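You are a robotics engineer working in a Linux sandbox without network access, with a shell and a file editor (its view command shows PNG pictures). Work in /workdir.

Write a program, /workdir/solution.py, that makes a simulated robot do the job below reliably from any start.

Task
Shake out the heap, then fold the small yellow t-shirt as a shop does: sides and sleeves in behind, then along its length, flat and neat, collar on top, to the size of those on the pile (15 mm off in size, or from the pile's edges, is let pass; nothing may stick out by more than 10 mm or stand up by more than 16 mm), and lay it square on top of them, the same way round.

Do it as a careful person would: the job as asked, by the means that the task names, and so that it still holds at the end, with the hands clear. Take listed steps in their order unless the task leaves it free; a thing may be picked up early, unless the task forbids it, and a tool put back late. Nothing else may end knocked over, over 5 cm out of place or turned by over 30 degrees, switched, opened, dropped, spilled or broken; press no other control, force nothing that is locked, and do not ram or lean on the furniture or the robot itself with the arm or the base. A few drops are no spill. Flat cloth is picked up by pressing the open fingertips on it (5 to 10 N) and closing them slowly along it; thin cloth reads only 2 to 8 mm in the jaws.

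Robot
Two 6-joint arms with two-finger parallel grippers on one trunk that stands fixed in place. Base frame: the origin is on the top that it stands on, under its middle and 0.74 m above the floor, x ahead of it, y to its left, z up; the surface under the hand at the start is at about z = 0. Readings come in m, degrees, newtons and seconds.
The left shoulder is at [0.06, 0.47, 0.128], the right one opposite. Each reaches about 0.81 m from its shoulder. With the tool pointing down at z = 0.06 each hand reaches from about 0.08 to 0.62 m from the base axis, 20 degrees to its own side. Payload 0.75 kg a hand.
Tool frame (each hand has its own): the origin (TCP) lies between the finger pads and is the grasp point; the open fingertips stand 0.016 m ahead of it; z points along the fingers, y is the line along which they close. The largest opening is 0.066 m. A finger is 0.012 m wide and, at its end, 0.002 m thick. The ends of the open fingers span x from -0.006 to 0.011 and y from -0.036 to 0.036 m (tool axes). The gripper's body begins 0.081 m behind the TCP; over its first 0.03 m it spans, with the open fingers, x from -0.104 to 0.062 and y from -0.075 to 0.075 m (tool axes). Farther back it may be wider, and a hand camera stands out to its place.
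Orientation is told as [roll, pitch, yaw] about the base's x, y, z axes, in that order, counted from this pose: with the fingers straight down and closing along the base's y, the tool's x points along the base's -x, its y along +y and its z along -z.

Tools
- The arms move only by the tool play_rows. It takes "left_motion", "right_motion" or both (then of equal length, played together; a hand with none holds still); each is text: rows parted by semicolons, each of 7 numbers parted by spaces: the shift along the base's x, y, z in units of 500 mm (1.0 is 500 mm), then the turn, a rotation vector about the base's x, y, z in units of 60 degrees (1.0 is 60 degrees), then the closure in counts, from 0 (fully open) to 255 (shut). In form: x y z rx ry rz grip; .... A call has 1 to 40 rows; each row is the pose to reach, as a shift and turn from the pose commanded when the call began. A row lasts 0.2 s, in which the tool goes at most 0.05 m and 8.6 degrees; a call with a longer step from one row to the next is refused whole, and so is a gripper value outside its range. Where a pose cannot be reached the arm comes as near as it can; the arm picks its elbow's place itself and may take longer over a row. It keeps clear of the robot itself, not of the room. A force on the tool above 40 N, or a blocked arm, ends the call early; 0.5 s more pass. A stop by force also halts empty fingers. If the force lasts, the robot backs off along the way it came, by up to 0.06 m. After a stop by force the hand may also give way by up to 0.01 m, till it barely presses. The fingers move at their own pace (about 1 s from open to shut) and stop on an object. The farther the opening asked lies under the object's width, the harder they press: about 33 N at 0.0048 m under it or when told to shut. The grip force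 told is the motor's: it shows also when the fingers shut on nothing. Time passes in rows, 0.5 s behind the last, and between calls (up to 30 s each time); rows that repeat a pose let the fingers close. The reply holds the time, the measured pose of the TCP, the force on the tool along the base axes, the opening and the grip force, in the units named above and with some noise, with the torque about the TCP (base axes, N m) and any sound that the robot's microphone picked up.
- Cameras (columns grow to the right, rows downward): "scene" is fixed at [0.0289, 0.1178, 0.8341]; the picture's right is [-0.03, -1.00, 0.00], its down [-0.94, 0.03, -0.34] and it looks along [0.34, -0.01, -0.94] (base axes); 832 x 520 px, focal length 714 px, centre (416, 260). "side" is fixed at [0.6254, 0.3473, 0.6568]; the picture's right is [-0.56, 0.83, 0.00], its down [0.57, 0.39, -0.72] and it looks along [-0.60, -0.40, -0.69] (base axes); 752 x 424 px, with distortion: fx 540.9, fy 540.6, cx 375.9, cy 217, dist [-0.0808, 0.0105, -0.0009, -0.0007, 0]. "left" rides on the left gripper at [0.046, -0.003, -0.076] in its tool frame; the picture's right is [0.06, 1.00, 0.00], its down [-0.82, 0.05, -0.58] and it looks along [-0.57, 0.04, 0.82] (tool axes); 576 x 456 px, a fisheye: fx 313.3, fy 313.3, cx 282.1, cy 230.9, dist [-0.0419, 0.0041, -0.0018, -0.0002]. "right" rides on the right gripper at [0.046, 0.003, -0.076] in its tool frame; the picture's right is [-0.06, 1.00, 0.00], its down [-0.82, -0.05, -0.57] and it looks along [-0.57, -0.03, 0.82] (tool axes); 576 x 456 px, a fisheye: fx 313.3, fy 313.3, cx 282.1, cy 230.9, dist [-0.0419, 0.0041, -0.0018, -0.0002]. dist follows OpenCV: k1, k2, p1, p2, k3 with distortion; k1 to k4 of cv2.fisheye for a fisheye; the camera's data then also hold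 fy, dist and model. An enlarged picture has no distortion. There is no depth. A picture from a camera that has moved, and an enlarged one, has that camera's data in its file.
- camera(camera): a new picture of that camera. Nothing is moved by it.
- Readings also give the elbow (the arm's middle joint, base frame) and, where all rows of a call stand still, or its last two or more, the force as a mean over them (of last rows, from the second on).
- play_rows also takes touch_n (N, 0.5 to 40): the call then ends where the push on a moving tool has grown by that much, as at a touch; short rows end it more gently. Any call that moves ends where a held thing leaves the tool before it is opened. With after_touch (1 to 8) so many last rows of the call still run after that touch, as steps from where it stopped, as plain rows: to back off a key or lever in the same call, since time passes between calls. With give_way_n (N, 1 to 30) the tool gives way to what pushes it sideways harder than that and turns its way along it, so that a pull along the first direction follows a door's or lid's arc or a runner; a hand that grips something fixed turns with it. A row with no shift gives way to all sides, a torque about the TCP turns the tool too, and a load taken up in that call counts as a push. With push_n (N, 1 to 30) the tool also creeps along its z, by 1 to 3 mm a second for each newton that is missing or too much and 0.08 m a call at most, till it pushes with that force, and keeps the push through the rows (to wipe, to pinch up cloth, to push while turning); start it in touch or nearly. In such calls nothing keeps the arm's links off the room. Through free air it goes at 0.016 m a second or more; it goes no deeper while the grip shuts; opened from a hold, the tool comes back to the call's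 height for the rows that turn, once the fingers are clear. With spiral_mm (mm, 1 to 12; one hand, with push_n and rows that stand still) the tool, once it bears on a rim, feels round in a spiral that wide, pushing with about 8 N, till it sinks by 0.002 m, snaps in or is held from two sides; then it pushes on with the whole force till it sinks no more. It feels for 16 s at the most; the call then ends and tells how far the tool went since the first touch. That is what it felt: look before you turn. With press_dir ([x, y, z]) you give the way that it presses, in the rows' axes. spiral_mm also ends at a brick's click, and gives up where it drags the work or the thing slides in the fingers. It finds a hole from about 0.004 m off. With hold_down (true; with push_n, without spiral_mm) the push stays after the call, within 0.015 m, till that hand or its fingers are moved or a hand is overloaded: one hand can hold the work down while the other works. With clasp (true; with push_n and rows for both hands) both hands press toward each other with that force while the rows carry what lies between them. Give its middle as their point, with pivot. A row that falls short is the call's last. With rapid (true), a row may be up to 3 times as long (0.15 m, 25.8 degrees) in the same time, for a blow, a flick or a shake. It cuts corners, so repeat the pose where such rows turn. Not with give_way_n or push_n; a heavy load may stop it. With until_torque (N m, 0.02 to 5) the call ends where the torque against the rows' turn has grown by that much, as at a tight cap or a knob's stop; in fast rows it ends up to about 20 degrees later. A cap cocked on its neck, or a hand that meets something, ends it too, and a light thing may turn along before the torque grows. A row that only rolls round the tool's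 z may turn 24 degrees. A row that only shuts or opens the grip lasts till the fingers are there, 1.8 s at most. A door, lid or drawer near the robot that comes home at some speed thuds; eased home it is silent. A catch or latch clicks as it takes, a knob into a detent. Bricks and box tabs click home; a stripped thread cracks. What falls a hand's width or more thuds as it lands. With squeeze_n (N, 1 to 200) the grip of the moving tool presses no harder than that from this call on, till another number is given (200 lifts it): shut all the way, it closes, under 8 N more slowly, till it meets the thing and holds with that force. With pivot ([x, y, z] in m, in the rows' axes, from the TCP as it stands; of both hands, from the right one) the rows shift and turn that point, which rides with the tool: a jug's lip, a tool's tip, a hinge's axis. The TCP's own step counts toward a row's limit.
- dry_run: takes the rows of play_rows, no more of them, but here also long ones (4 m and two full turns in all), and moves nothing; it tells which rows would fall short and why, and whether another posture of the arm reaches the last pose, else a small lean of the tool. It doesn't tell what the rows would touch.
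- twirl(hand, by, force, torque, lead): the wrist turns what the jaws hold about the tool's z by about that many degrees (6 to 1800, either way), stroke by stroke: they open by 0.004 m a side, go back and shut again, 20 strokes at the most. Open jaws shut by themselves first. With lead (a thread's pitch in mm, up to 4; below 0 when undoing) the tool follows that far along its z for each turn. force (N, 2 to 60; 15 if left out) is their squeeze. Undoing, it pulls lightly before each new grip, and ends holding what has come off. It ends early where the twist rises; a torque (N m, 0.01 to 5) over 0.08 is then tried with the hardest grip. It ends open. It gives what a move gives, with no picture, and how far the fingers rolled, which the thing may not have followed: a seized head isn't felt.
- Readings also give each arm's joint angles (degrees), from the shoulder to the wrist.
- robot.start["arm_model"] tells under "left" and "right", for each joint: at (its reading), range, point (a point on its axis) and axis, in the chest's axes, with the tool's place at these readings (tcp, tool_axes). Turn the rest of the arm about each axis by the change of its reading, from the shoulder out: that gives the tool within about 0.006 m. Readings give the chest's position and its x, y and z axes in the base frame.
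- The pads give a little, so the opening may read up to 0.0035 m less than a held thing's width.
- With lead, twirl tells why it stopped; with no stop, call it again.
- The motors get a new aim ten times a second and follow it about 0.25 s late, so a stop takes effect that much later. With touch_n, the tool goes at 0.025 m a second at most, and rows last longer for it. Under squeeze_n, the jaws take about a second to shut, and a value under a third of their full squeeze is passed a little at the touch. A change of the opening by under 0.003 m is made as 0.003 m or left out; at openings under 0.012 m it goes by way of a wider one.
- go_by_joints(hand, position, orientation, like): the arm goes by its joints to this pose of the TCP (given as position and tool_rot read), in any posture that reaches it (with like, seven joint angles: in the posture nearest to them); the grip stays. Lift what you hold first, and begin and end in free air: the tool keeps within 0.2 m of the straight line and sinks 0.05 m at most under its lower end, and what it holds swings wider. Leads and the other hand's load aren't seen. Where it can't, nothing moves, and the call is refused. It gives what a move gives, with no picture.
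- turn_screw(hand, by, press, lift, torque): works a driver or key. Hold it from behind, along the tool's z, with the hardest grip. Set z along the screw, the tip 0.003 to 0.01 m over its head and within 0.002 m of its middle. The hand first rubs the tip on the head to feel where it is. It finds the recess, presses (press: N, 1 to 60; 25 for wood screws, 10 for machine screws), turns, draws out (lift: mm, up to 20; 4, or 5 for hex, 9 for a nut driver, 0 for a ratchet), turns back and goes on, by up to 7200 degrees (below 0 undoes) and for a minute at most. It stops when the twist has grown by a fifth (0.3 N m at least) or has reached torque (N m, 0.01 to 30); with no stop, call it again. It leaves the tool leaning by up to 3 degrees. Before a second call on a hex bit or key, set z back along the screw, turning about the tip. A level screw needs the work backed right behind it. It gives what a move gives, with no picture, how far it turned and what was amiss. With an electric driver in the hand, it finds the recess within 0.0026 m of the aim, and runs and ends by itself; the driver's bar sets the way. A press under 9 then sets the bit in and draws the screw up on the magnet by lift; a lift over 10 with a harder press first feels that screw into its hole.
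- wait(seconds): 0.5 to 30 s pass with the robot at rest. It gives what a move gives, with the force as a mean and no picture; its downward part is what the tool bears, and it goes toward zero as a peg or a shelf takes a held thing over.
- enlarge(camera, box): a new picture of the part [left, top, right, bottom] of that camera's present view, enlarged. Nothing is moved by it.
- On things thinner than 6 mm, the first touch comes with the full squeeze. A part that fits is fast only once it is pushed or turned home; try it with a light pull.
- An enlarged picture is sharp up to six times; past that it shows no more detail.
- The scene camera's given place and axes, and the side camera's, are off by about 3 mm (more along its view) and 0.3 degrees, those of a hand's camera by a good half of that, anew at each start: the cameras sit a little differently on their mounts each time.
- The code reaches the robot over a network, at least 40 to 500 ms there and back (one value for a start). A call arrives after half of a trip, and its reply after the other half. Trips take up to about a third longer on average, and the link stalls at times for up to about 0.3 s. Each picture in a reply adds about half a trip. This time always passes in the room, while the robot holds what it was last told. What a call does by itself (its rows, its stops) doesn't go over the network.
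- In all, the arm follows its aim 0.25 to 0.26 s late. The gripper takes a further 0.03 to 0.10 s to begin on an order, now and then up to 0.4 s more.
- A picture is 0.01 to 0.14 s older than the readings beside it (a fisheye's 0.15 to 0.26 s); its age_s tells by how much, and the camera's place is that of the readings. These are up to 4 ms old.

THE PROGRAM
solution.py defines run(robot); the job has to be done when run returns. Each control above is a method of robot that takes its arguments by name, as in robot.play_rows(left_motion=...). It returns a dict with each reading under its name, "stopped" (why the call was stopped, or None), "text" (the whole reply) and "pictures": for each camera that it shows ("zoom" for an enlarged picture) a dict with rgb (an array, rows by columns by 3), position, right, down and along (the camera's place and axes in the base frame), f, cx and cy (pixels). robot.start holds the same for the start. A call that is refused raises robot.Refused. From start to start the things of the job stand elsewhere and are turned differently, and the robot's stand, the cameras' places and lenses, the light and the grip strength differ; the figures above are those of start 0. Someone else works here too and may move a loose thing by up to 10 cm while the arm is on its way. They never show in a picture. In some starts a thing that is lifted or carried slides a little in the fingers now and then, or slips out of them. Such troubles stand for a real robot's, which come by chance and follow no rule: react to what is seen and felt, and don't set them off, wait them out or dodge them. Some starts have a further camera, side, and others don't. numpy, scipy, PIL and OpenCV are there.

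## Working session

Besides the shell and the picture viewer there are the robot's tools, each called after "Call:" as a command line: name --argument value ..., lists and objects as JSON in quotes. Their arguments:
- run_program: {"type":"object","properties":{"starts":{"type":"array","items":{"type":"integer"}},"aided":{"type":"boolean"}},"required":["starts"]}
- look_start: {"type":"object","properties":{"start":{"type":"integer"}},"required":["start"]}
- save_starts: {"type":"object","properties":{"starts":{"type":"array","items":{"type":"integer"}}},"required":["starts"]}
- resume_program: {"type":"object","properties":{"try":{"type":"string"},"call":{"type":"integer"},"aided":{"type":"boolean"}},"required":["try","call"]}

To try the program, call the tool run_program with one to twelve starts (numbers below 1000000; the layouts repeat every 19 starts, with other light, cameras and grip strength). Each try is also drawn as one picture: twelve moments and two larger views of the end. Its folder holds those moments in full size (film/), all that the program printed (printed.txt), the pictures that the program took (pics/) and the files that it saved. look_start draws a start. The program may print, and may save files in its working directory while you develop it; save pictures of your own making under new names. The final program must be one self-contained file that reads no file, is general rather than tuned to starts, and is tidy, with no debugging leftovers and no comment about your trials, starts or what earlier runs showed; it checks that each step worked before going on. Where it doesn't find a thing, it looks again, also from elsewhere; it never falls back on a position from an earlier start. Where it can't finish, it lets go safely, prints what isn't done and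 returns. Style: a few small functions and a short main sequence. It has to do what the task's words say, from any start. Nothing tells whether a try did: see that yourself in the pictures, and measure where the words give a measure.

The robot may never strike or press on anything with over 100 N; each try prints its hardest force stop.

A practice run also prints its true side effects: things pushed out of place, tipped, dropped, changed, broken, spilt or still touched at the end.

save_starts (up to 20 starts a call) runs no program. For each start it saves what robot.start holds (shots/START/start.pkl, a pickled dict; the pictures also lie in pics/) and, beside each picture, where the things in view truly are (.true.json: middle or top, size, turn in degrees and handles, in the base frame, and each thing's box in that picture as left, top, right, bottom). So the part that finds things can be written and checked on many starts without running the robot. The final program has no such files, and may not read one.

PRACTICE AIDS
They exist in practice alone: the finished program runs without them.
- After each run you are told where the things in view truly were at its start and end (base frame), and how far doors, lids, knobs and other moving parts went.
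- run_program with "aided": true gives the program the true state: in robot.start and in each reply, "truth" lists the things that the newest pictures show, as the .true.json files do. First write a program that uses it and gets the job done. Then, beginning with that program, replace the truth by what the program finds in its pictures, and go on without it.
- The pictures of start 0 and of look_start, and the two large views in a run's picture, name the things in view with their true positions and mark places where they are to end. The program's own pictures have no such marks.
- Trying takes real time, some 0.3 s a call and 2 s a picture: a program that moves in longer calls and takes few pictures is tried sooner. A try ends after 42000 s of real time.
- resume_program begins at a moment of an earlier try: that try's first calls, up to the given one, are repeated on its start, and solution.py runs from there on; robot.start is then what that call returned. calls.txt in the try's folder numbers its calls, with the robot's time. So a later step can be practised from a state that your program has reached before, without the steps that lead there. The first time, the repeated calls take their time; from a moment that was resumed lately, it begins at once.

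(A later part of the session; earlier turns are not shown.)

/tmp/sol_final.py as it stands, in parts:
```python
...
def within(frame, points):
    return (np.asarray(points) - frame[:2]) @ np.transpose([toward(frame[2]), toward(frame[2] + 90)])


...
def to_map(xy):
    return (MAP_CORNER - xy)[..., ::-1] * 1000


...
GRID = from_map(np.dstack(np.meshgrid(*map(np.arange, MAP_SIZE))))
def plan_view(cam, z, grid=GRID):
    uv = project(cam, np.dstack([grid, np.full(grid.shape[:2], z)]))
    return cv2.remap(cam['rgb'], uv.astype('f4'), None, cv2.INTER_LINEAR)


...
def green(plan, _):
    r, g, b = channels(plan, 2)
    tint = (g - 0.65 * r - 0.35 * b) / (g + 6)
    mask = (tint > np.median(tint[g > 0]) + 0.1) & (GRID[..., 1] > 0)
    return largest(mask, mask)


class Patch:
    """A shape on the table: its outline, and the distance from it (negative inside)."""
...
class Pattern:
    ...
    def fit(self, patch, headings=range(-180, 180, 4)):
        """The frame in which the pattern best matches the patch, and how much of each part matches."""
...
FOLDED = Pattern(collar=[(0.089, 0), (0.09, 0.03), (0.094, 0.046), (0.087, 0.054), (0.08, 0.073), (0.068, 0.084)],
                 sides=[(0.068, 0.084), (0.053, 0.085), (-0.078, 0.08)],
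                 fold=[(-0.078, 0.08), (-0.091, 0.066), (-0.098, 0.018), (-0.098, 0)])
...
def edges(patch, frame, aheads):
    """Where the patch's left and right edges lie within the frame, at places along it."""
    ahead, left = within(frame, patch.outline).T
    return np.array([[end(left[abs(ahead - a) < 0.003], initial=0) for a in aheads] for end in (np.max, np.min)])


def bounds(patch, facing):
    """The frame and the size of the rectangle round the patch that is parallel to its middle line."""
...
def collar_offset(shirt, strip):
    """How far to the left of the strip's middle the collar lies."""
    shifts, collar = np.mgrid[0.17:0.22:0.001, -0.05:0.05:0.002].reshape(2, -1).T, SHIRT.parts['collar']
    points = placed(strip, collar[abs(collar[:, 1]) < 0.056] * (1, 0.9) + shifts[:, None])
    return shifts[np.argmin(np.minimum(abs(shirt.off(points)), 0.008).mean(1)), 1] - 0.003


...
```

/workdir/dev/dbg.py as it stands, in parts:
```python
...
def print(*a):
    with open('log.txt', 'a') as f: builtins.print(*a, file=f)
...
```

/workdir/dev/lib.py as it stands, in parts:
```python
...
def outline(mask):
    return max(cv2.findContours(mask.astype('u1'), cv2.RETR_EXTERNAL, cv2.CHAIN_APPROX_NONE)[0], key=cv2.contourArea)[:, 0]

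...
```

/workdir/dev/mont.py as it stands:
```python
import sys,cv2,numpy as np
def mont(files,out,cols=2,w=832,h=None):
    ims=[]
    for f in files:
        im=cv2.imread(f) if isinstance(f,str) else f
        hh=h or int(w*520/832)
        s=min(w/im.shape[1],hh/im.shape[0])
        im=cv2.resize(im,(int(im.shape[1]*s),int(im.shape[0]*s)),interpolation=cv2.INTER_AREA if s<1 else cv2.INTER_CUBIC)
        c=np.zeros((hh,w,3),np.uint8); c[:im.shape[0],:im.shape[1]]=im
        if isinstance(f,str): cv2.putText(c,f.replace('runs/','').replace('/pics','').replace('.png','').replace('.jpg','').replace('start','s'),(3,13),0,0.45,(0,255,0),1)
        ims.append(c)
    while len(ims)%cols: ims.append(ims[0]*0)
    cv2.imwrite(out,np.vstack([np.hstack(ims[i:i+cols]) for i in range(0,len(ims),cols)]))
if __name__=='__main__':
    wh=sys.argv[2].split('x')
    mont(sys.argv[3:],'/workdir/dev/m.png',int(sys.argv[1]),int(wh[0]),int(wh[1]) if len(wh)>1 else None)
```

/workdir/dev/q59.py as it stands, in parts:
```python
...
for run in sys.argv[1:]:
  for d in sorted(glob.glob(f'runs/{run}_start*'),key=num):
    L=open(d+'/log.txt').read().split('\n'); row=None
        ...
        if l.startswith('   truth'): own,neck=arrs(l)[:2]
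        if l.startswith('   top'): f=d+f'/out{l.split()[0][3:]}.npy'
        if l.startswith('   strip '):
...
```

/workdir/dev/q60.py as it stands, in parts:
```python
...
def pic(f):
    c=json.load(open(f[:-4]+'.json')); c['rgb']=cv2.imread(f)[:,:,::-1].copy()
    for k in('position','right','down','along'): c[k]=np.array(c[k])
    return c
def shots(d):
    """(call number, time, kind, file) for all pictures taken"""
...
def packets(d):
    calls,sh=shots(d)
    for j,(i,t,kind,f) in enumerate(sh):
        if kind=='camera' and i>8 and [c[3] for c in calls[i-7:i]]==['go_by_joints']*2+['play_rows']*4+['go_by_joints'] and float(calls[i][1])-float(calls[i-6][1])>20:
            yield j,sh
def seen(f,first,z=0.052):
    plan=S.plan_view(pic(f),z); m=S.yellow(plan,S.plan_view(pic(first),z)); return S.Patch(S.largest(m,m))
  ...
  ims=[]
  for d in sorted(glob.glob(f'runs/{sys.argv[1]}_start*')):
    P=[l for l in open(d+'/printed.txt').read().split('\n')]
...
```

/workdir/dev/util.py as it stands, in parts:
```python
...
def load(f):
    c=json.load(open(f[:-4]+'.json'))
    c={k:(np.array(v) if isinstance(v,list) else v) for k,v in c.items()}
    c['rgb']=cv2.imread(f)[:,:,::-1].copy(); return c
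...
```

View /workdir/dev/m.png

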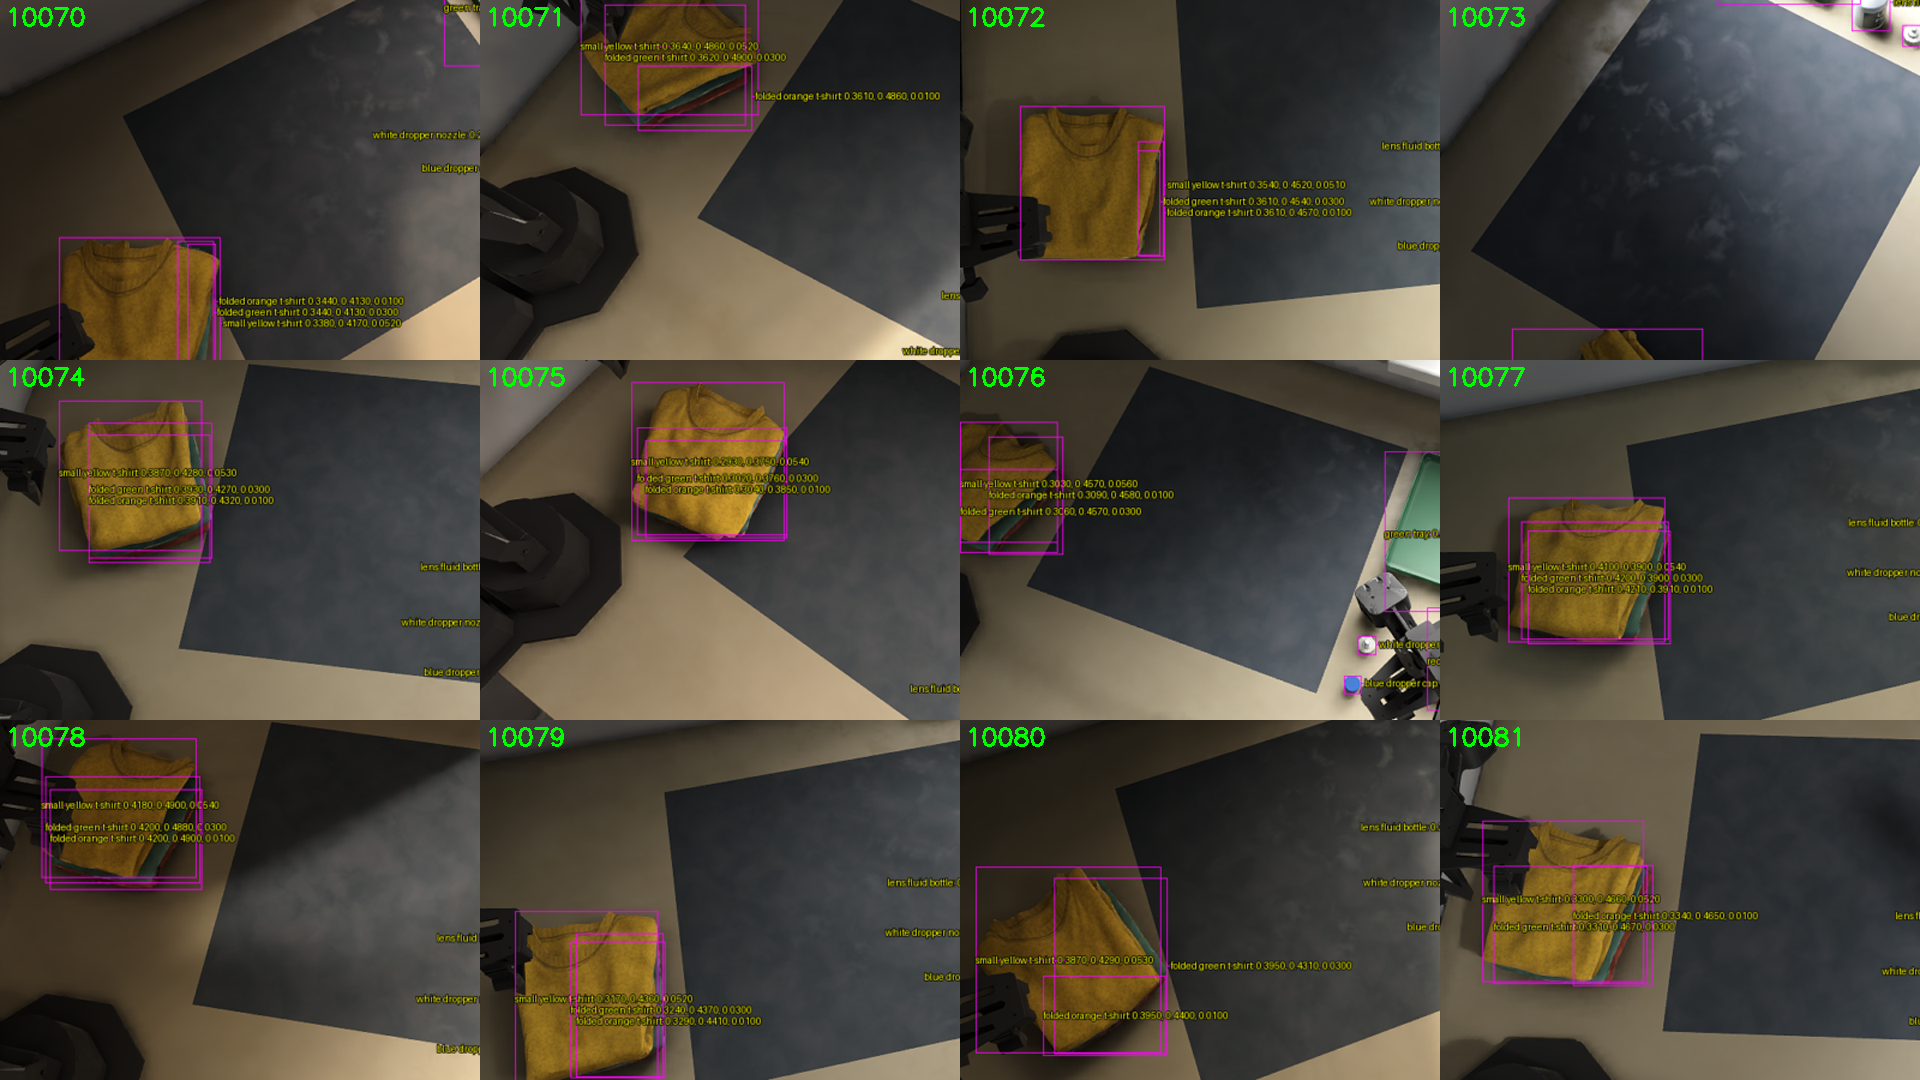

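```bash
cd /workdir; cat dev/dbg.py | head -90; grep -h -E "^   (truth|packet|top)|check|misplaced|pile " runs/036_start3929/log.txt | tail -12 | cut -c1-260
```

```text
# ================================================================ DEBUG
import builtins, os, time, traceback
T0 = time.time()
try: START = int(os.getcwd().split('start')[-1].split('_')[0])
except ValueError: START = int(os.environ.get('START', 0))
def print(*a):
    with open('log.txt', 'a') as f: builtins.print(*a, file=f)
def note(*a):
    print('  ', *[x if isinstance(x, str) else str(np.round(x, 3).tolist()).replace(', ', ',') for x in a])
TRUTH = {}
class Spy:
    def __init__(s, robot):
        s.r, s.start, s.Refused, s.arms, s.n, s.shots, s.last = robot, robot.start, robot.Refused, None, 0, 0, None
        s.note(s.start)
        if 'arm_model' not in s.start or 'left_position' not in s.start:
            s.start = dict(robot.wait(seconds=0.5), arm_model={h: {'point': [0, [0.06, 0.47 * SIDE[h], 0]]} for h in HANDS})
            s.start['pictures'] = {c: robot.camera(camera=c)['pictures'][c] for c in ('scene', 'side')}
    def note(s, r):
        for t in r.get('truth') or []:
            if 'yellow t-shirt' in t['name']: TRUTH['shirt'] = t
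            if 'folded green' in t['name']: TRUTH['pile'] = t
            if 'folded orange' in t['name']: TRUTH['under'] = t
    def __getattr__(s, name):
        def call(**k):
            r = s.last = getattr(s.r, name)(**k); s.n += 1; s.note(r)
            if name in ('play_rows', 'go_by_joints'):
                tag = '/'.join(f.name for f in traceback.extract_stack()[-6:-1] if f.name not in ('call', 'play', 'move', 'run', 'main', 'carry', '<module>', '_run_code'))
                hs = [h for h in HANDS if h + '_motion' in k or k.get('hand') == h]
                extra = [l for l in r['text'].split('\n') if not l.startswith(('left_', 'right_', 'chest', 'time_s', 'stops so far', 'hardest press')) and 'joints allow' not in l]
                print(f"#{s.n} {r['time_s']:.1f}s/{time.time()-T0:.0f} {tag}", *[f"| {h[0]} {np.round(s.arms.spot[h][:3] * 1000).astype(int).tolist()} e{np.round(1000 * (r[h + '_position'] - s.arms.pose[h][0])).astype(int).tolist()} F{np.round(r[h + '_ft_force']).astype(int).tolist()} w{r[h + '_grip_width'] * 1000:.1f}".replace(', ', ',') for h in hs], *(['!!'] if any(extra) else []), *extra)
            return r
        return call
_see, _look, PICS = see, look, []
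def look(arms, camera, about=None, width=None):
    p = _look(arms, camera, about, width); PICS.append((camera, p)); return p
def see(arms, colour, z, cameras=CAMERAS, about=(0.38, 0.08)):
    if arms.reading['time_s'] > CAP and traceback.extract_stack()[-2].name == 'shake_out': raise TimeoutError
    try:
        P = None; PICS.clear()
        P = _see(arms, colour, z, cameras, about)
        return P
    finally:
        s = arms.robot; im = 0; t = TRUTH.get('shirt')
        for c, p in PICS[::-1]:
            v = plan_view(p, z)[:, :, ::-1]; im = np.where(v.any(-1, keepdims=True), v, im).astype('u1')
        im = np.ascontiguousarray(im)
        if t and colour is yellow:
            note('truth', t['own_corners'], 'neck', t['neck'], 'open', t['lies_open'], 'top', t['top_z'])
            for p, col in zip(t['own_corners'] + [t['neck']], [(0, 0, 255), (255, 0, 255), (255, 0, 0), (255, 255, 0), (0, 255, 0)]):
                cv2.circle(im, tuple(int(v) for v in to_map(p[:2])), 7, col, 2)
        if z > 0.02 and 'pile' in TRUTH:
            p = np.array([*TRUTH['pile']['centre'][:2], TRUTH['pile']['yaw'] + 90])
            note('truepile', p, 'under', within(p, TRUTH['under']['centre'][:2]) if 'under' in TRUTH else '', *(['BOX', within(p, np.array(t['corners'])[:, :2]), 'top', t['top_z']] if colour is yellow and t else []))
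        if P is not None:
            for p in P.outline[::12]: cv2.circle(im, tuple(int(v) for v in to_map(p)), 1, (255, 255, 255), -1)
            np.save(f'out{s.shots:02d}.npy', P.outline.astype('f4'))
        x0 = 0 if P is not None and P.middle[1] > 0.27 else 260
        im = im[30:630, x0:x0 + 620].copy(); cv2.putText(im, f'{s.n} ' + traceback.extract_stack()[-2].name, (5, 590), 0, 1.3, (0, 0, 255), 3)
        print(f'   top{s.shots:02d} (call {s.n})', *[c for c, p in PICS])
        cv2.imwrite(f'top{s.shots:02d}.jpg', im); s.shots += 1
def snap(arms, *cams):
    for c in cams:
        try:
            if c == 'side':
                p = np.mean([arms.spot[h][:3] for h in HANDS if arms.gap[h] == 0] or [[0.31, 0.2, 0.1]], 0) * [1, 1, 0.55]
                if 'side' not in TRUTH: TRUTH['side'] = arms.robot.camera(camera=c)['pictures'][c]
                size = np.array(TRUTH['side']['rgb'].shape[1::-1])
                uv = np.clip(project(TRUTH['side'], p), [150, 94], size - [150, 94])
                r = arms.robot.enlarge(camera=c, box=[int(v) for v in (*(uv - [150, 94]), *(uv + [150, 94]))])['pictures']['zoom']
            else:
                r = arms.robot.camera(camera=c)['pictures'][c]
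            cv2.imwrite(f'snap{arms.robot.n:03d}.jpg', r['rgb'][:, :, ::-1])
        except (arms.robot.Refused, KeyError): pass
import pickle
def touch_pictures(arms, spots):
    return
    if dist(spots['left'][:2], spots['right'][:2]) > 0.1: return
    mid = (spots['left'][:2] + spots['right'][:2]) / 2
    out = {'reading': {k: v for k, v in arms.reading.items() if k not in ('pictures', 'truth')}, 'spots': spots}
    for c in usable(arms, CAMERAS[:2]): out[c] = _look(arms, c, mid, 0.3)
    for h in HANDS: out[h] = arms.robot.camera(camera=h)['pictures'][h]
    for c in ('scene', 'side', *HANDS):
        out[c] = dict(out[c]); cv2.imwrite(f'touch{arms.robot.n:03d}_{c}.jpg', out[c].pop('rgb')[:, :, ::-1], [cv2.IMWRITE_JPEG_QUALITY, 97])
    pickle.dump(out, open(f'touch{arms.robot.n:03d}.pkl', 'wb'))
def true_face_up(frame):
    c = np.array(TRUTH['shirt']['own_corners'])[:, :2]
    return within(frame, c[3])[1] > within(frame, c[2])[1]
def profile(patch, frame, aheads):
    q = within(frame, patch.outline); t = TRUTH.get('shirt')
   truepile [0.303,0.18,-15.0] under [0.003,0.004] BOX [[-0.084,-0.069],[0.082,-0.096],[0.087,0.065],[-0.085,0.056]] top 0.089
   top11 (call 119) scene
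   misplaced 0.109 -0.095 0.079
   truth [[0.401,0.188,0.05],[0.375,0.126,0.053],[0.354,0.201,0.054],[0.321,0.125,0.054]] neck [0.39,0.152,0.052] open 0.24 top 0.091
   truepile [0.303,0.18,-15.0] under [0.003,0.004] BOX [[-0.085,-0.067],[0.072,-0.097],[0.089,0.063],[-0.089,0.058]] top 0.091
   top12 (call 126) scene
   misplaced 0.105 -0.096 0.083
   truth [[0.401,0.19,0.048],[0.375,0.128,0.048],[0.352,0.201,0.052],[0.325,0.123,0.054]] neck [0.387,0.155,0.047] open 0.27 top 0.07
   truepile [0.303,0.18,-15.0] under [0.003,0.004] BOX [[-0.097,-0.076],[0.072,-0.096],[0.086,0.066],[-0.095,0.067]] top 0.07
   top13 (call 138) scene
   packet [0.294,0.173,-17.021] [0.209,0.179] [-0.107,-0.096] [0.1,0.085] [0.298,0.176,-14.44]
   check [0.01,-0.001] [[0.001,-0.005],[0.007,0.006]] [0.005,0.007] -2.781
```

```bash
cd /workdir; ls shots | head -3; f=$(ls shots/*/pics/*scene*.true.json | head -1); python3 -c "
import json,sys
t=json.load(open('$f'))
t=t if isinstance(t,list) else t.get('things',t)
for x in (t if isinstance(t,list) else t.items()):
    if 'shirt' in str(x): print(x)
"
```

```text
0
1
10
{'name': 'small yellow t-shirt', 'centre': [0.334, 0.095, 0.023], 'corners': [[0.283, -0.011, 0.004], [0.433, 0.041, 0.022], [0.442, 0.134, 0.012], [0.239, 0.17, 0.005]], 'top_z': 0.059, 'own_corners': [[0.269, 0.032, 0.002], [0.36, 0.019, 0.014], [0.426, 0.051, 0.01], [0.25, 0.163, 0.001]], 'lies_open': 0.24, 'neck': [0.441, 0.124, 0.013], 'box': [351, 181, 522, 348]}
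{'name': 'folded green t-shirt', 'centre': [0.339, 0.412, 0.03], 'size': [0.18, 0.199, 0.02], 'yaw': -125.0, 'tilt': 0, 'foot_top_z': [0.02, 0.041], 'box': [65, 212, 254, 355]}
{'name': 'folded orange t-shirt', 'centre': [0.34, 0.416, 0.01], 'size': [0.18, 0.199, 0.02], 'yaw': -128.0, 'tilt': 0, 'foot_top_z': [-0.002, 0.022], 'box': [190, 223, 256, 324]}
```

```bash
cd /workdir; cat > dev/q62.py <<'E'
"""lays of unaided runs, from pictures only"""
from q60 import *
np.set_printoptions(linewidth=200,suppress=True)
r=lambda v:np.round(np.array(v)*1000).astype(int).tolist()
R=[]
for d in sorted(glob.glob(f'runs/{sys.argv[1]}_start*')):
    calls,_=shots(d)
    for j,sh in packets(d):
        first=sh[0][3]; k=j-1; lays=[]
        while True:
            f=sh[k][3]; k-=1
            if 'scene' not in f: continue
            p=seen(f,first,0.058)
            if np.ptp(p.outline[:,0])>0.3: break
            lays.insert(0,p)
        strip=seen(f,first,0.008)
        while 'scene' not in sh[k][3]: k-=1
        plan=S.plan_view(pic(sh[k][3]),0.03); g=S.Patch(S.green(plan,None)); pile,match=S.FOLDED.fit(g,range(-71,42,4))
        out=[]
        for p in lays:
            q=within(pile,p.outline); a,l=q[q[:,0]>0.02].T; out.append([a.max()-0.105,(l.max()+l.min())/2+.002,np.ptp(l)])
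        p=seen(sh[j][3],first); fr,size=S.bounds(p,pile[2]); q=within(pile,p.outline); over=np.array([q.max(0),-q.min(0)])-S.PILE_SIZE/2
        across=within(fr,p.outline)[:,1]; flare=abs(np.median(S.edges(p,fr,np.linspace(-0.075,0.06,28)),axis=1)-(across.max(),across.min()))
        sf,ss=S.bounds(strip,0); e=S.edges(strip,sf,(.15,.08,0,-.08,-.17))
        print(d[-5:],'strip',r(ss),round(sf[2],1),r(e[0]-e[1]),'lays',r(out),'->',r(size),'over',r(over.ravel()),'fl',r(flare),round(fr[2]-pile[2],1))
        R.append((d[-5:],out,size,over,flare,fr[2]-pile[2],sf,ss,e))
pickle.dump(R,open(f'/tmp/lays{sys.argv[1]}.pkl','wb'))
F=np.array([x[1][0] for x in R]); print('first lay',F.mean(0),F.std(0)); O=np.array([x[3].ravel() for x in R]); print('overhang far,left,near,right',O.mean(0),O.std(0), 'turn',np.mean([x[5] for x in R]))
E
time python3 dev/q62.py 037
```

```text
10070 strip [391, 156] -2.0 [153, 154, 149, 142, 133] lays [[1, 8, 168], [1, -2, 176]] -> [205, 189] over [4, 4, 5, 5] fl [9, 10] -2.8
10070 strip [387, 167] -0.4 [166, 157, 152, 145, 135] lays [[3, 7, 175]] -> [214, 186] over [9, 9, 5, -2] fl [10, 4] 0.3
10070 strip [387, 162] 0.1 [145, 158, 141, 138, 128] lays [[1, 3, 163], [-1, -5, 175]] -> [205, 181] over [5, -5, 6, 6] fl [10, 11] -4.5
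10070 strip [383, 161] -3.7 [157, 154, 150, 141, 130] lays [[4, -7, 184], [-3, -1, 186]] -> [202, 198] over [-1, 9, 7, 9] fl [11, 13] -3.2
10071 strip [387, 146] 2.4 [139, 137, 138, 142, 141] lays [[11, 15, 178], [0, 0, 183]] -> [207, 189] over [9, 6, 5, 1] fl [11, 15] 4.4
10071 strip [389, 156] -0.1 [148, 150, 149, 147, 138] lays [[11, 3, 193]] -> [213, 196] over [15, 12, 1, 4] fl [9, 11] 1.5
10071 strip [396, 155] -0.1 [145, 150, 148, 144, 141] lays [[11, -1, 173], [2, -8, 187], [1, 1, 186]] -> [211, 194] over [4, 11, 10, 3] fl [7, 9] 1.3
10071 strip [388, 155] 0.1 [152, 152, 152, 149, 145] lays [[5, 6, 195]] -> [207, 200] over [13, 15, 4, 4] fl [11, 17] 5.0
10071 strip [383, 151] 0.7 [149, 144, 146, 148, 147] lays [[12, 9, 175], [5, -2, 187]] -> [213, 192] over [13, 6, 4, 6] fl [12, 13] 2.1
10072 strip [391, 159] -0.1 [155, 155, 153, 145, 136] lays [[8, 4, 181], [2, 2, 186]] -> [210, 192] over [7, 9, 9, 3] fl [7, 9] 3.2
10073 strip [385, 152] 2.5 [138, 139, 140, 144, 150] lays [[-2, 10, 176], [4, 3, 179]] -> [204, 187] over [8, 6, -2, 1] fl [12, 7] 1.0
10073 strip [391, 146] -0.8 [143, 139, 139, 140, 139] lays [[-2, 8, 183], [-5, -3, 179]] -> [206, 184] over [5, -2, 3, 6] fl [9, 9] 0.4
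10074 strip [388, 162] -1.3 [150, 157, 147, 146, 138] lays [[1, 1, 172]] -> [209, 177] over [5, 0, 5, -4] fl [6, 11] -0.7
10075 strip [383, 154] 1.0 [150, 143, 144, 141, 138] lays [[0, 2, 177]] -> [213, 183] over [9, 4, 4, -1] fl [8, 12] 2.0
10075 strip [383, 161] -0.5 [159, 154, 150, 153, 152] lays [[5, -2, 183]] -> [215, 189] over [14, 1, 4, 8] fl [5, 11] -1.1
10075 strip [383, 157] -3.2 [138, 148, 147, 132, 118] lays [[0, 10, 181], [2, 1, 185]] -> [223, 186] over [7, 8, 12, -1] fl [5, 5] 3.2
10076 strip [390, 156] 2.6 [153, 151, 142, 128, 129] lays [[6, -7, 169], [4, 0, 178]] -> [205, 185] over [4, 6, 1, 0] fl [6, 8] -1.8
10077 strip [393, 168] -1.2 [147, 147, 149, 154, 147] lays [[1, 3, 181]] -> [208, 187] over [2, 6, 9, 0] fl [7, 4] -0.9
10077 strip [395, 149] -3.0 [144, 145, 143, 137, 136] lays [[-9, -4, 196]] -> [207, 207] over [-3, 13, 13, 14] fl [11, 9] -2.3
10077 strip [396, 160] -3.4 [159, 151, 144, 137, 127] lays [[-6, -1, 176]] -> [206, 184] over [-4, 7, 11, -4] fl [9, 11] 0.6
10078 strip [388, 172] 1.0 [149, 162, 148, 146, 145] lays [[-9, -8, 192]] -> [203, 194] over [-7, 4, 12, 10] fl [14, 15] -2.0
10078 strip [391, 155] 0.9 [140, 150, 152, 148, 133] lays [[-5, -6, 193]] -> [209, 206] over [1, 10, 10, 18] fl [10, 15] -4.5
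10078 strip [383, 143] 1.5 [138, 133, 135, 138, 140] lays [[-9, -7, 160], [1, -2, 161], [1, -1, 163], [5, -1, 160]] -> [207, 164] over [7, -6, 2, -10] fl [6, 12] -0.1
10079 strip [390, 150] 5.0 [144, 138, 139, 143, 144] lays [[7, -1, 182], [-1, 0, 181]] -> [208, 184] over [2, 2, 7, 1] fl [11, 10] -1.5
10080 strip [390, 150] 0.5 [146, 145, 145, 145, 139] lays [[11, -13, 174], [-5, -3, 172]] -> [206, 176] over [-2, -3, 14, 3] fl [3, 8] -6.4
10080 strip [390, 155] -0.1 [153, 147, 145, 146, 134] lays [[-3, 4, 170]] -> [207, 173] over [1, 1, 7, -7] fl [6, 9] -0.3
10081 strip [384, 152] -2.1 [151, 145, 144, 142, 140] lays [[2, 7, 171], [0, 2, 182]] -> [211, 186] over [7, 7, 3, -1] fl [11, 9] 1.7
first lay [0.00199952 0.0015074  0.17850542] [0.00638203 0.0066782  0.00934239]
overhang far,left,near,right [0.00495711 0.00514392 0.00627159 0.00269744] [0.00546661 0.00520688 0.00404978 0.00593227] turn -0.19820067091625318
real	0m17.434s
user	0m16.557s
sys	0m1.257s
```

```bash
cd /workdir; cat > dev/q63.py <<'E'
from q60 import *
np.set_printoptions(linewidth=200,suppress=True,precision=2)
r=lambda v:np.round(np.array(v)*1000).astype(int).tolist()
def patch(o):
    m=np.zeros(S.GRID.shape[:2],'u1'); cv2.fillPoly(m,[np.round(S.to_map(o)).astype('i4')],1); return S.Patch(m>0)
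R=[]
for run in '031','032','035','036':
  for d in sorted(glob.glob(f'runs/{run}_start*')):
    L=open(d+'/log.txt').read().split('\n')
    for l in L:
        if l.startswith('   top'): f=d+f'/out{l.split()[0][3:]}.npy'
        if l.startswith('   strip1'): sfile=f
        if l.startswith('   packet '):
            strip=patch(np.load(sfile)); p=patch(np.load(f)); sf,ss=S.bounds(strip,0); e=S.edges(strip,sf,(.15,.08,0,-.08,-.17))
            fr,size=S.bounds(p,-15); across=within(fr,p.outline)[:,1]; flare=abs(np.median(S.edges(p,fr,np.linspace(-0.075,0.06,28)),axis=1)-(across.max(),across.min()))
            R.append((run,d.split('start')[1],size,flare,sf,e,S.collar_offset(strip,sf)))
for x in pickle.load(open('/tmp/lays037.pkl','rb')): R.append(('037',x[0],x[2],x[4],x[6],x[8],0))
pickle.dump(R,open('/tmp/R63.pkl','wb'))
for runs in ('031','032'),('035','036'),('037',),('035','036','037'):
    Q=[x for x in R if x[0] in runs and (x[5][0]-x[5][1])[:3].max()<.168 and abs(x[6])<.02]
    w=np.array([x[5][0]-x[5][1] for x in Q])*1000; A=np.c_[np.ones(len(Q)),w[:,:3].mean(1)-147,(w[:,:2].mean(1)-w[:,3:].mean(1))-7]
    print(runs,len(Q),w.mean(0))
    for n,y in ('W',[x[2][1] for x in Q]),('flare',[x[3].max() for x in Q]):
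        y=np.array(y)*1000; c=np.linalg.lstsq(A,y,rcond=None)[0]; s=(y-A@c).std(ddof=3); print('  ',n,c,'se',s*np.sqrt(np.diag(np.linalg.inv(A.T@A))),'res',round(s,1))
    if len(runs)==2:
        for x,ww in zip(Q,w): print('     ',x[0],x[1],ww.round(),r(x[2]),r(x[3]),round(x[4][2],1),r(x[6]))
E
python3 dev/q63.py
```

```text
('031', '032') 22 [153.83 149.51 146.7  145.48 140.28]
   W [187.66   0.35  -0.3 ] se [2.1  0.39 0.2 ] res 8.5
   flare [13.25 -0.15 -0.1 ] se [1.05 0.19 0.1 ] res 4.3
      031 1983 [162. 156. 149. 150. 146.] [212, 194] [12, 7] 0.5 -1
      031 3829 [143. 139. 141. 140. 136.] [202, 195] [13, 20] 3.0 -7
      031 3952 [147. 141. 137. 135. 132.] [208, 174] [9, 10] 0.4 9
      031 5969 [163. 157. 150. 145. 135.] [206, 176] [6, 7] 6.0 15
      031 6782 [149. 145. 142. 138. 125.] [210, 170] [8, 5] -0.2 -5
      032 1983 [137. 144. 149. 153. 155.] [204, 201] [20, 10] 4.1 -3
      032 1983 [146. 146. 148. 151. 153.] [204, 191] [12, 14] 2.5 -9
      032 2084 [150. 142. 136. 135. 132.] [207, 180] [9, 11] -0.2 9
      032 3987 [153. 144. 147. 148. 142.] [205, 194] [7, 12] 2.1 7
      032 5701 [159. 160. 151. 144. 128.] [206, 189] [7, 9] -1.3 1
      032 5701 [151. 151. 142. 139. 121.] [206, 180] [8, 7] -2.7 1
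      032 5835 [151. 141. 141. 144. 132.] [206, 198] [12, 21] -0.9 15
      032 5835 [162. 152. 147. 142. 144.] [209, 192] [11, 18] -1.7 15
      032 6103 [154. 154. 156. 158. 153.] [205, 181] [6, 6] 7.4 -3
      032 6237 [143. 145. 146. 149. 153.] [209, 189] [7, 11] -0.7 9
      032 6782 [155. 158. 146. 139. 129.] [230, 200] [14, 6] -0.6 -7
      032 6782 [166. 154. 145. 143. 143.] [207, 193] [10, 11] -2.8 -19
      032 6897 [164. 145. 151. 152. 148.] [207, 186] [7, 16] 1.5 19
      032 6897 [158. 150. 150. 149. 143.] [209, 183] [9, 5] 8.1 -17
      032 7042 [161. 152. 150. 144. 143.] [208, 186] [6, 16] -2.2 3
      032 7180 [155. 152. 148. 153. 154.] [214, 189] [5, 12] 2.2 9
      032 7180 [154. 158. 152. 145. 137.] [200, 198] [13, 7] 3.8 -7
('035', '036') 15 [152.91 153.49 149.26 148.13 146.93]
   W [186.1    1.25   0.15] se [3.12 0.37 0.24] res 9.6
   flare [11.26  0.1   0.11] se [1.09 0.13 0.08] res 3.3
      035 1983 [156. 155. 150. 146. 146.] [206, 186] [7, 9] 2.0 7
      035 2084 [165. 166. 160. 166. 173.] [207, 204] [7, 13] -0.9 19
      035 5969 [165. 164. 164. 163. 158.] [206, 206] [13, 11] -2.4 1
      035 6506 [154. 155. 153. 147. 146.] [206, 190] [17, 12] 0.9 5
      035 6640 [158. 152. 148. 155. 159.] [206, 190] [7, 6] 2.8 -5
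      036 2084 [151. 148. 142. 144. 145.] [206, 198] [10, 11] 1.0 9
      036 2106 [152. 154. 149. 146. 143.] [206, 188] [9, 12] 1.1 -7
      036 3829 [164. 154. 138. 135. 122.] [213, 206] [11, 15] 1.5 -3
      036 3929 [145. 147. 144. 141. 141.] [209, 179] [5, 7] -0.4 11
      036 3987 [136. 133. 145. 149. 146.] [203, 179] [9, 13] 2.2 -1
      036 5701 [143. 156. 151. 151. 152.] [206, 199] [10, 12] 0.4 -5
      036 5835 [146. 153. 156. 156. 158.] [208, 186] [7, 3] 0.3 13
      036 5969 [160. 158. 154. 146. 141.] [206, 216] [17, 16] -1.6 -7
      036 6506 [141. 153. 137. 132. 133.] [204, 169] [11, 13] -1.1 -11
      036 6640 [156. 153. 146. 143. 139.] [206, 184] [8, 4] 0.4 1
('037',) 27 [148.65 148.44 145.7  143.11 137.97]
   W [187.53   0.86  -0.29] se [1.77 0.44 0.27] res 9.1
   flare [11.    0.16 -0.13] se [0.5  0.12 0.08] res 2.6
('035', '036', '037') 42 [150.17 150.24 146.97 144.9  141.17]
   W [187.26   0.96  -0.11] se [1.53 0.25 0.16] res 9.3
   flare [11.02  0.08 -0.01] se [0.48 0.08 0.05] res 3.0
```

```bash
cd /workdir; cat > dev/q64.py <<'E'
import glob,re,pickle,numpy as np
from collections import defaultdict
class Setting:
    def __init__(s,v): s.value,s.weight=v,1
    def correct(s,e): s.weight+=1; s.value-=e/s.weight
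D=defaultdict(lambda:defaultdict(list))
for d in sorted(glob.glob('runs/037*')):
    m,h=Setting(4),Setting(72.5); s=d[-5:]
    for l in open(d+'/printed.txt'):
        n=[int(x) for x in re.findall(r'[-+]?\d+',l)]
        if l.startswith('Sides'):
            w=n[0]; D['width-2half'][s].append(w-2*h.value); D['lop-'][s].append(n[1]+m.value); D['half'][s].append(h.value); hv=h.value; m.correct(-np.clip(n[1],-20,20)); h.correct((w-146)/2)
        if l.startswith('Folded'):
            D['W-w'][s].append(n[1]-w); D['W-2half'][s].append(n[1]-2*hv); D['L'][s].append(n[0]); h.correct(np.clip(n[1]-182,-25,25)/4)
for s,out,size,over,flare,turn,sf,ss,e in pickle.load(open('/tmp/lays037.pkl','rb')):
    w=(e[0]-e[1])*1000; D['taper'][s].append(w[:2].mean()-w[3:].mean()); D['ahead1'][s].append(out[0][0]*1000); D['left1'][s].append(out[0][1]*1000); D['flare'][s].append(flare.max()*1000)
    if len(out)==1: D['near'][s].append(over[1,0]*1000)
    D['final-look far'][s].append((over[0,0]-out[-1][0])*1000); D['final-look W'][s].append((size[1]-out[-1][2])*1000); D['final-look left'][s].append(((over[0,1]-over[1,1])/2-out[-1][1])*1000)
for k,v in D.items():
    a=np.concatenate(list(v.values())); wv=sum(((np.array(x)-np.mean(x))**2).sum() for x in v.values())/sum(len(x)-1 for x in v.values())
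    print(f'{k}: mean {a.mean():.1f} by start {np.mean([np.mean(x) for x in v.values()]):.1f} sd {a.std(ddof=1):.1f} within {wv**.5:.1f} between {max(0,a.var(ddof=1)-wv)**.5:.1f}',[np.round(x).astype(int).tolist() for x in v.values()])
E
python3 dev/q64.py
```

```text
width-2half: mean 0.6 by start 1.2 sd 9.5 within 7.1 between 6.3 [[7, 7, 2, 10], [-10, 0, 1, 5, 1], [7], [-7, -12], [2], [19, 7, -3, 14, 8], [3], [3, 0, 6], [-20, 2, -4, -2, -21, -19], [-6], [0, 0], [17, 6]]
lop-: mean 6.4 by start 6.5 sd 11.2 within 6.2 between 9.3 [[18, 6, -3, 7], [9, 8, 16, 14, 18], [18], [1, 10], [-5], [11, 20, 0, 10, 18], [-2], [16, 12, 18], [-7, -4, -12, -22, -5, -13], [-6], [17, 16], [15, 16]]
half: mean 72.3 by start 72.2 sd 2.2 within 1.5 between 1.6 [[72, 70, 70, 70], [72, 75, 74, 73, 72], [72], [72, 74], [72], [72, 68, 68, 70, 69], [72], [72, 72, 71], [72, 78, 76, 75, 74, 75], [72], [72, 73], [72, 68]]
W-w: mean 42.5 by start 41.1 sd 8.5 within 7.7 between 3.5 [[37, 38, 39, 47], [54, 47, 46, 49, 47], [40], [49, 48], [30], [40, 36, 40], [37], [39, 64, 37], [47, 58, 33], [45], [31, 27], [43]]
W-2half: mean 43.5 by start 42.0 sd 10.0 within 10.0 between 1.0 [[44, 45, 41, 57], [44, 47, 47, 54, 48], [47], [42, 36], [32], [47, 50, 48], [40], [42, 64, 43], [42, 56, 14], [39], [31, 26], [49]]
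L: mean 208.7 by start 208.5 sd 4.5 within 3.6 between 2.6 [[205, 214, 205, 202], [207, 213, 211, 207, 213], [210], [204, 206], [209], [213, 215, 223], [205], [208, 207, 206], [203, 209, 207], [208], [206, 207], [211]]
taper: mean 8.0 by start 8.5 sd 9.0 within 7.0 between 5.6 [[16, 22, 18, 19], [-4, 6, 5, 5, -1], [15], [-9, 2], [12], [7, 4, 19], [24], [-4, 8, 23], [10, 5, -3], [-2], [3, 10], [7]]
ahead1: mean 2.0 by start 2.3 sd 6.5 within 3.8 between 5.3 [[1, 3, 1, 4], [11, 11, 11, 5, 12], [8], [-2, -2], [1], [0, 5, 0], [6], [1, -9, -6], [-9, -5, -9], [7], [11, -3], [2]]
left1: mean 1.5 by start 1.0 sd 6.8 within 5.9 between 3.4 [[8, 7, 3, -7], [15, 3, -1, 6, 9], [4], [10, 8], [1], [2, -2, 10], [-7], [3, -4, -1], [-8, -6, -7], [-1], [-13, 4], [7]]
flare: mean 11.0 by start 10.5 sd 2.6 within 2.5 between 0.9 [[10, 10, 11, 13], [15, 11, 9, 17, 13], [9], [12, 9], [11], [12, 11, 5], [8], [7, 11, 11], [15, 15, 12], [11], [8, 9], [11]]
final-look far: mean 4.8 by start 4.5 sd 2.6 within 2.4 between 1.0 [[3, 6, 5, 2], [8, 5, 3, 7, 8], [5], [4, 10], [3], [8, 9, 5], [1], [1, 6, 3], [2, 6, 2], [3], [2, 5], [7]]
final-look W: mean 6.3 by start 5.8 sd 3.4 within 3.2 between 1.2 [[14, 11, 6, 12], [5, 3, 8, 4, 5], [6], [8, 6], [5], [6, 6, 1], [7], [6, 11, 8], [2, 13, 5], [3], [3, 4], [4]]
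final-look left: mean 1.3 by start 1.2 sd 1.9 within 1.6 between 1.0 [[1, -1, 0, 0], [2, 0, 3, -1, 1], [0], [-1, -1], [1], [0, -1, 4], [2], [1, 3, 6], [5, 3, 3], [0], [0, 0], [2]]
near: mean 7.1 by start 6.5 sd 3.9 within 1.7 between 3.5 [[5], [1, 4], [5], [4, 4], [9, 13, 11], [12, 10], [7]]
```

```bash
cd /workdir; cat > dev/q65.py <<'E'
import glob,re,json,numpy as np
out=[]
for f in sorted(glob.glob('runs/0[23]*/log.txt')):
    last=at=None
    for l in open(f):
        if l.startswith('   truepile'): last=np.array(json.loads(l.split()[1]))
        if l.startswith('   strip1'): at=last
        if l.startswith('   check') and at is not None: out.append((f[5:-8],((last-at)*[1000,1000,1]).round().tolist())); at=None
a=np.array([x[1] for x in out]); print(len(a),a.mean(0),a.std(0)); print([x for x in out if np.abs(x[1]).max()>3])
E
python3 dev/q65.py; grep -il -E "someone|moved by" runs/*/printed.txt runs/*/log.txt | head; cat dev/final.sh; cat dev/ed.py; cat dev/k12.py; cat dev/v10.py | head -70
```

```text
147 [-0.03401361  0.          0.        ] [0.18126412 0.         0.        ]
[]
cd /workdir; cat dev/core.py dev/job.py | grep -v '# DBG' > solution.py; python3 -c "import solution"; grep -n "note(\|snap(" solution.py; wc solution.py
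def sub(path,pairs):
    s=open(path).read()
    for p in pairs:
        if len(p)==3:
            i=s.index(p[0]); j=s.index(p[1],i) if p[1] else len(s); s=s[:i]+p[2]+s[j:]
        else:
            assert s.count(p[0])==1,(s.count(p[0]),p[0]); s=s.replace(*p)
    open(path,'w').write(s)
from fake import *
import glob,cv2
A=setup(2); S.SPY.append(A.robot)
def patch(f): return poly(np.load(f))
seq=[patch(f) for f in sorted(glob.glob('/workdir/runs/029_start5969/out*.npy'))[:7]]
pile=poly(S.placed(np.array([.29,.19,-14]),np.vstack([S.FOLDED.points[:len(S.FOLDED.points)//2],S.FOLDED.points[:len(S.FOLDED.points)//2-1:-1]])))
def see(arms,colour,z,*a,**k):
    if colour is S.green or z>.02: return pile
    return seq.pop(0) if len(seq)>1 else seq[0]
S.snap=lambda *a:0; S.see=see; S.collar_on_top=lambda *a:True; S.zooms=lambda *a:0
P=S.Pile(A); P.home=np.array([.29,.19,-14])+0; P.frame=P.home.copy()
try: S.fold_shirt(A,P,S.Setting(0),S.Setting(.076))
except (S.Mishap,TimeoutError) as e: builtins.print('M',e)
builtins.print(''.join(l[:150] for l in open('log.txt') if l[0]!='#')[:2500], A.reading['time_s'])

LIMIT, CAP, ALL_FACES, FORCE = 760, 1000, False, False
VARIANT = [0]
```

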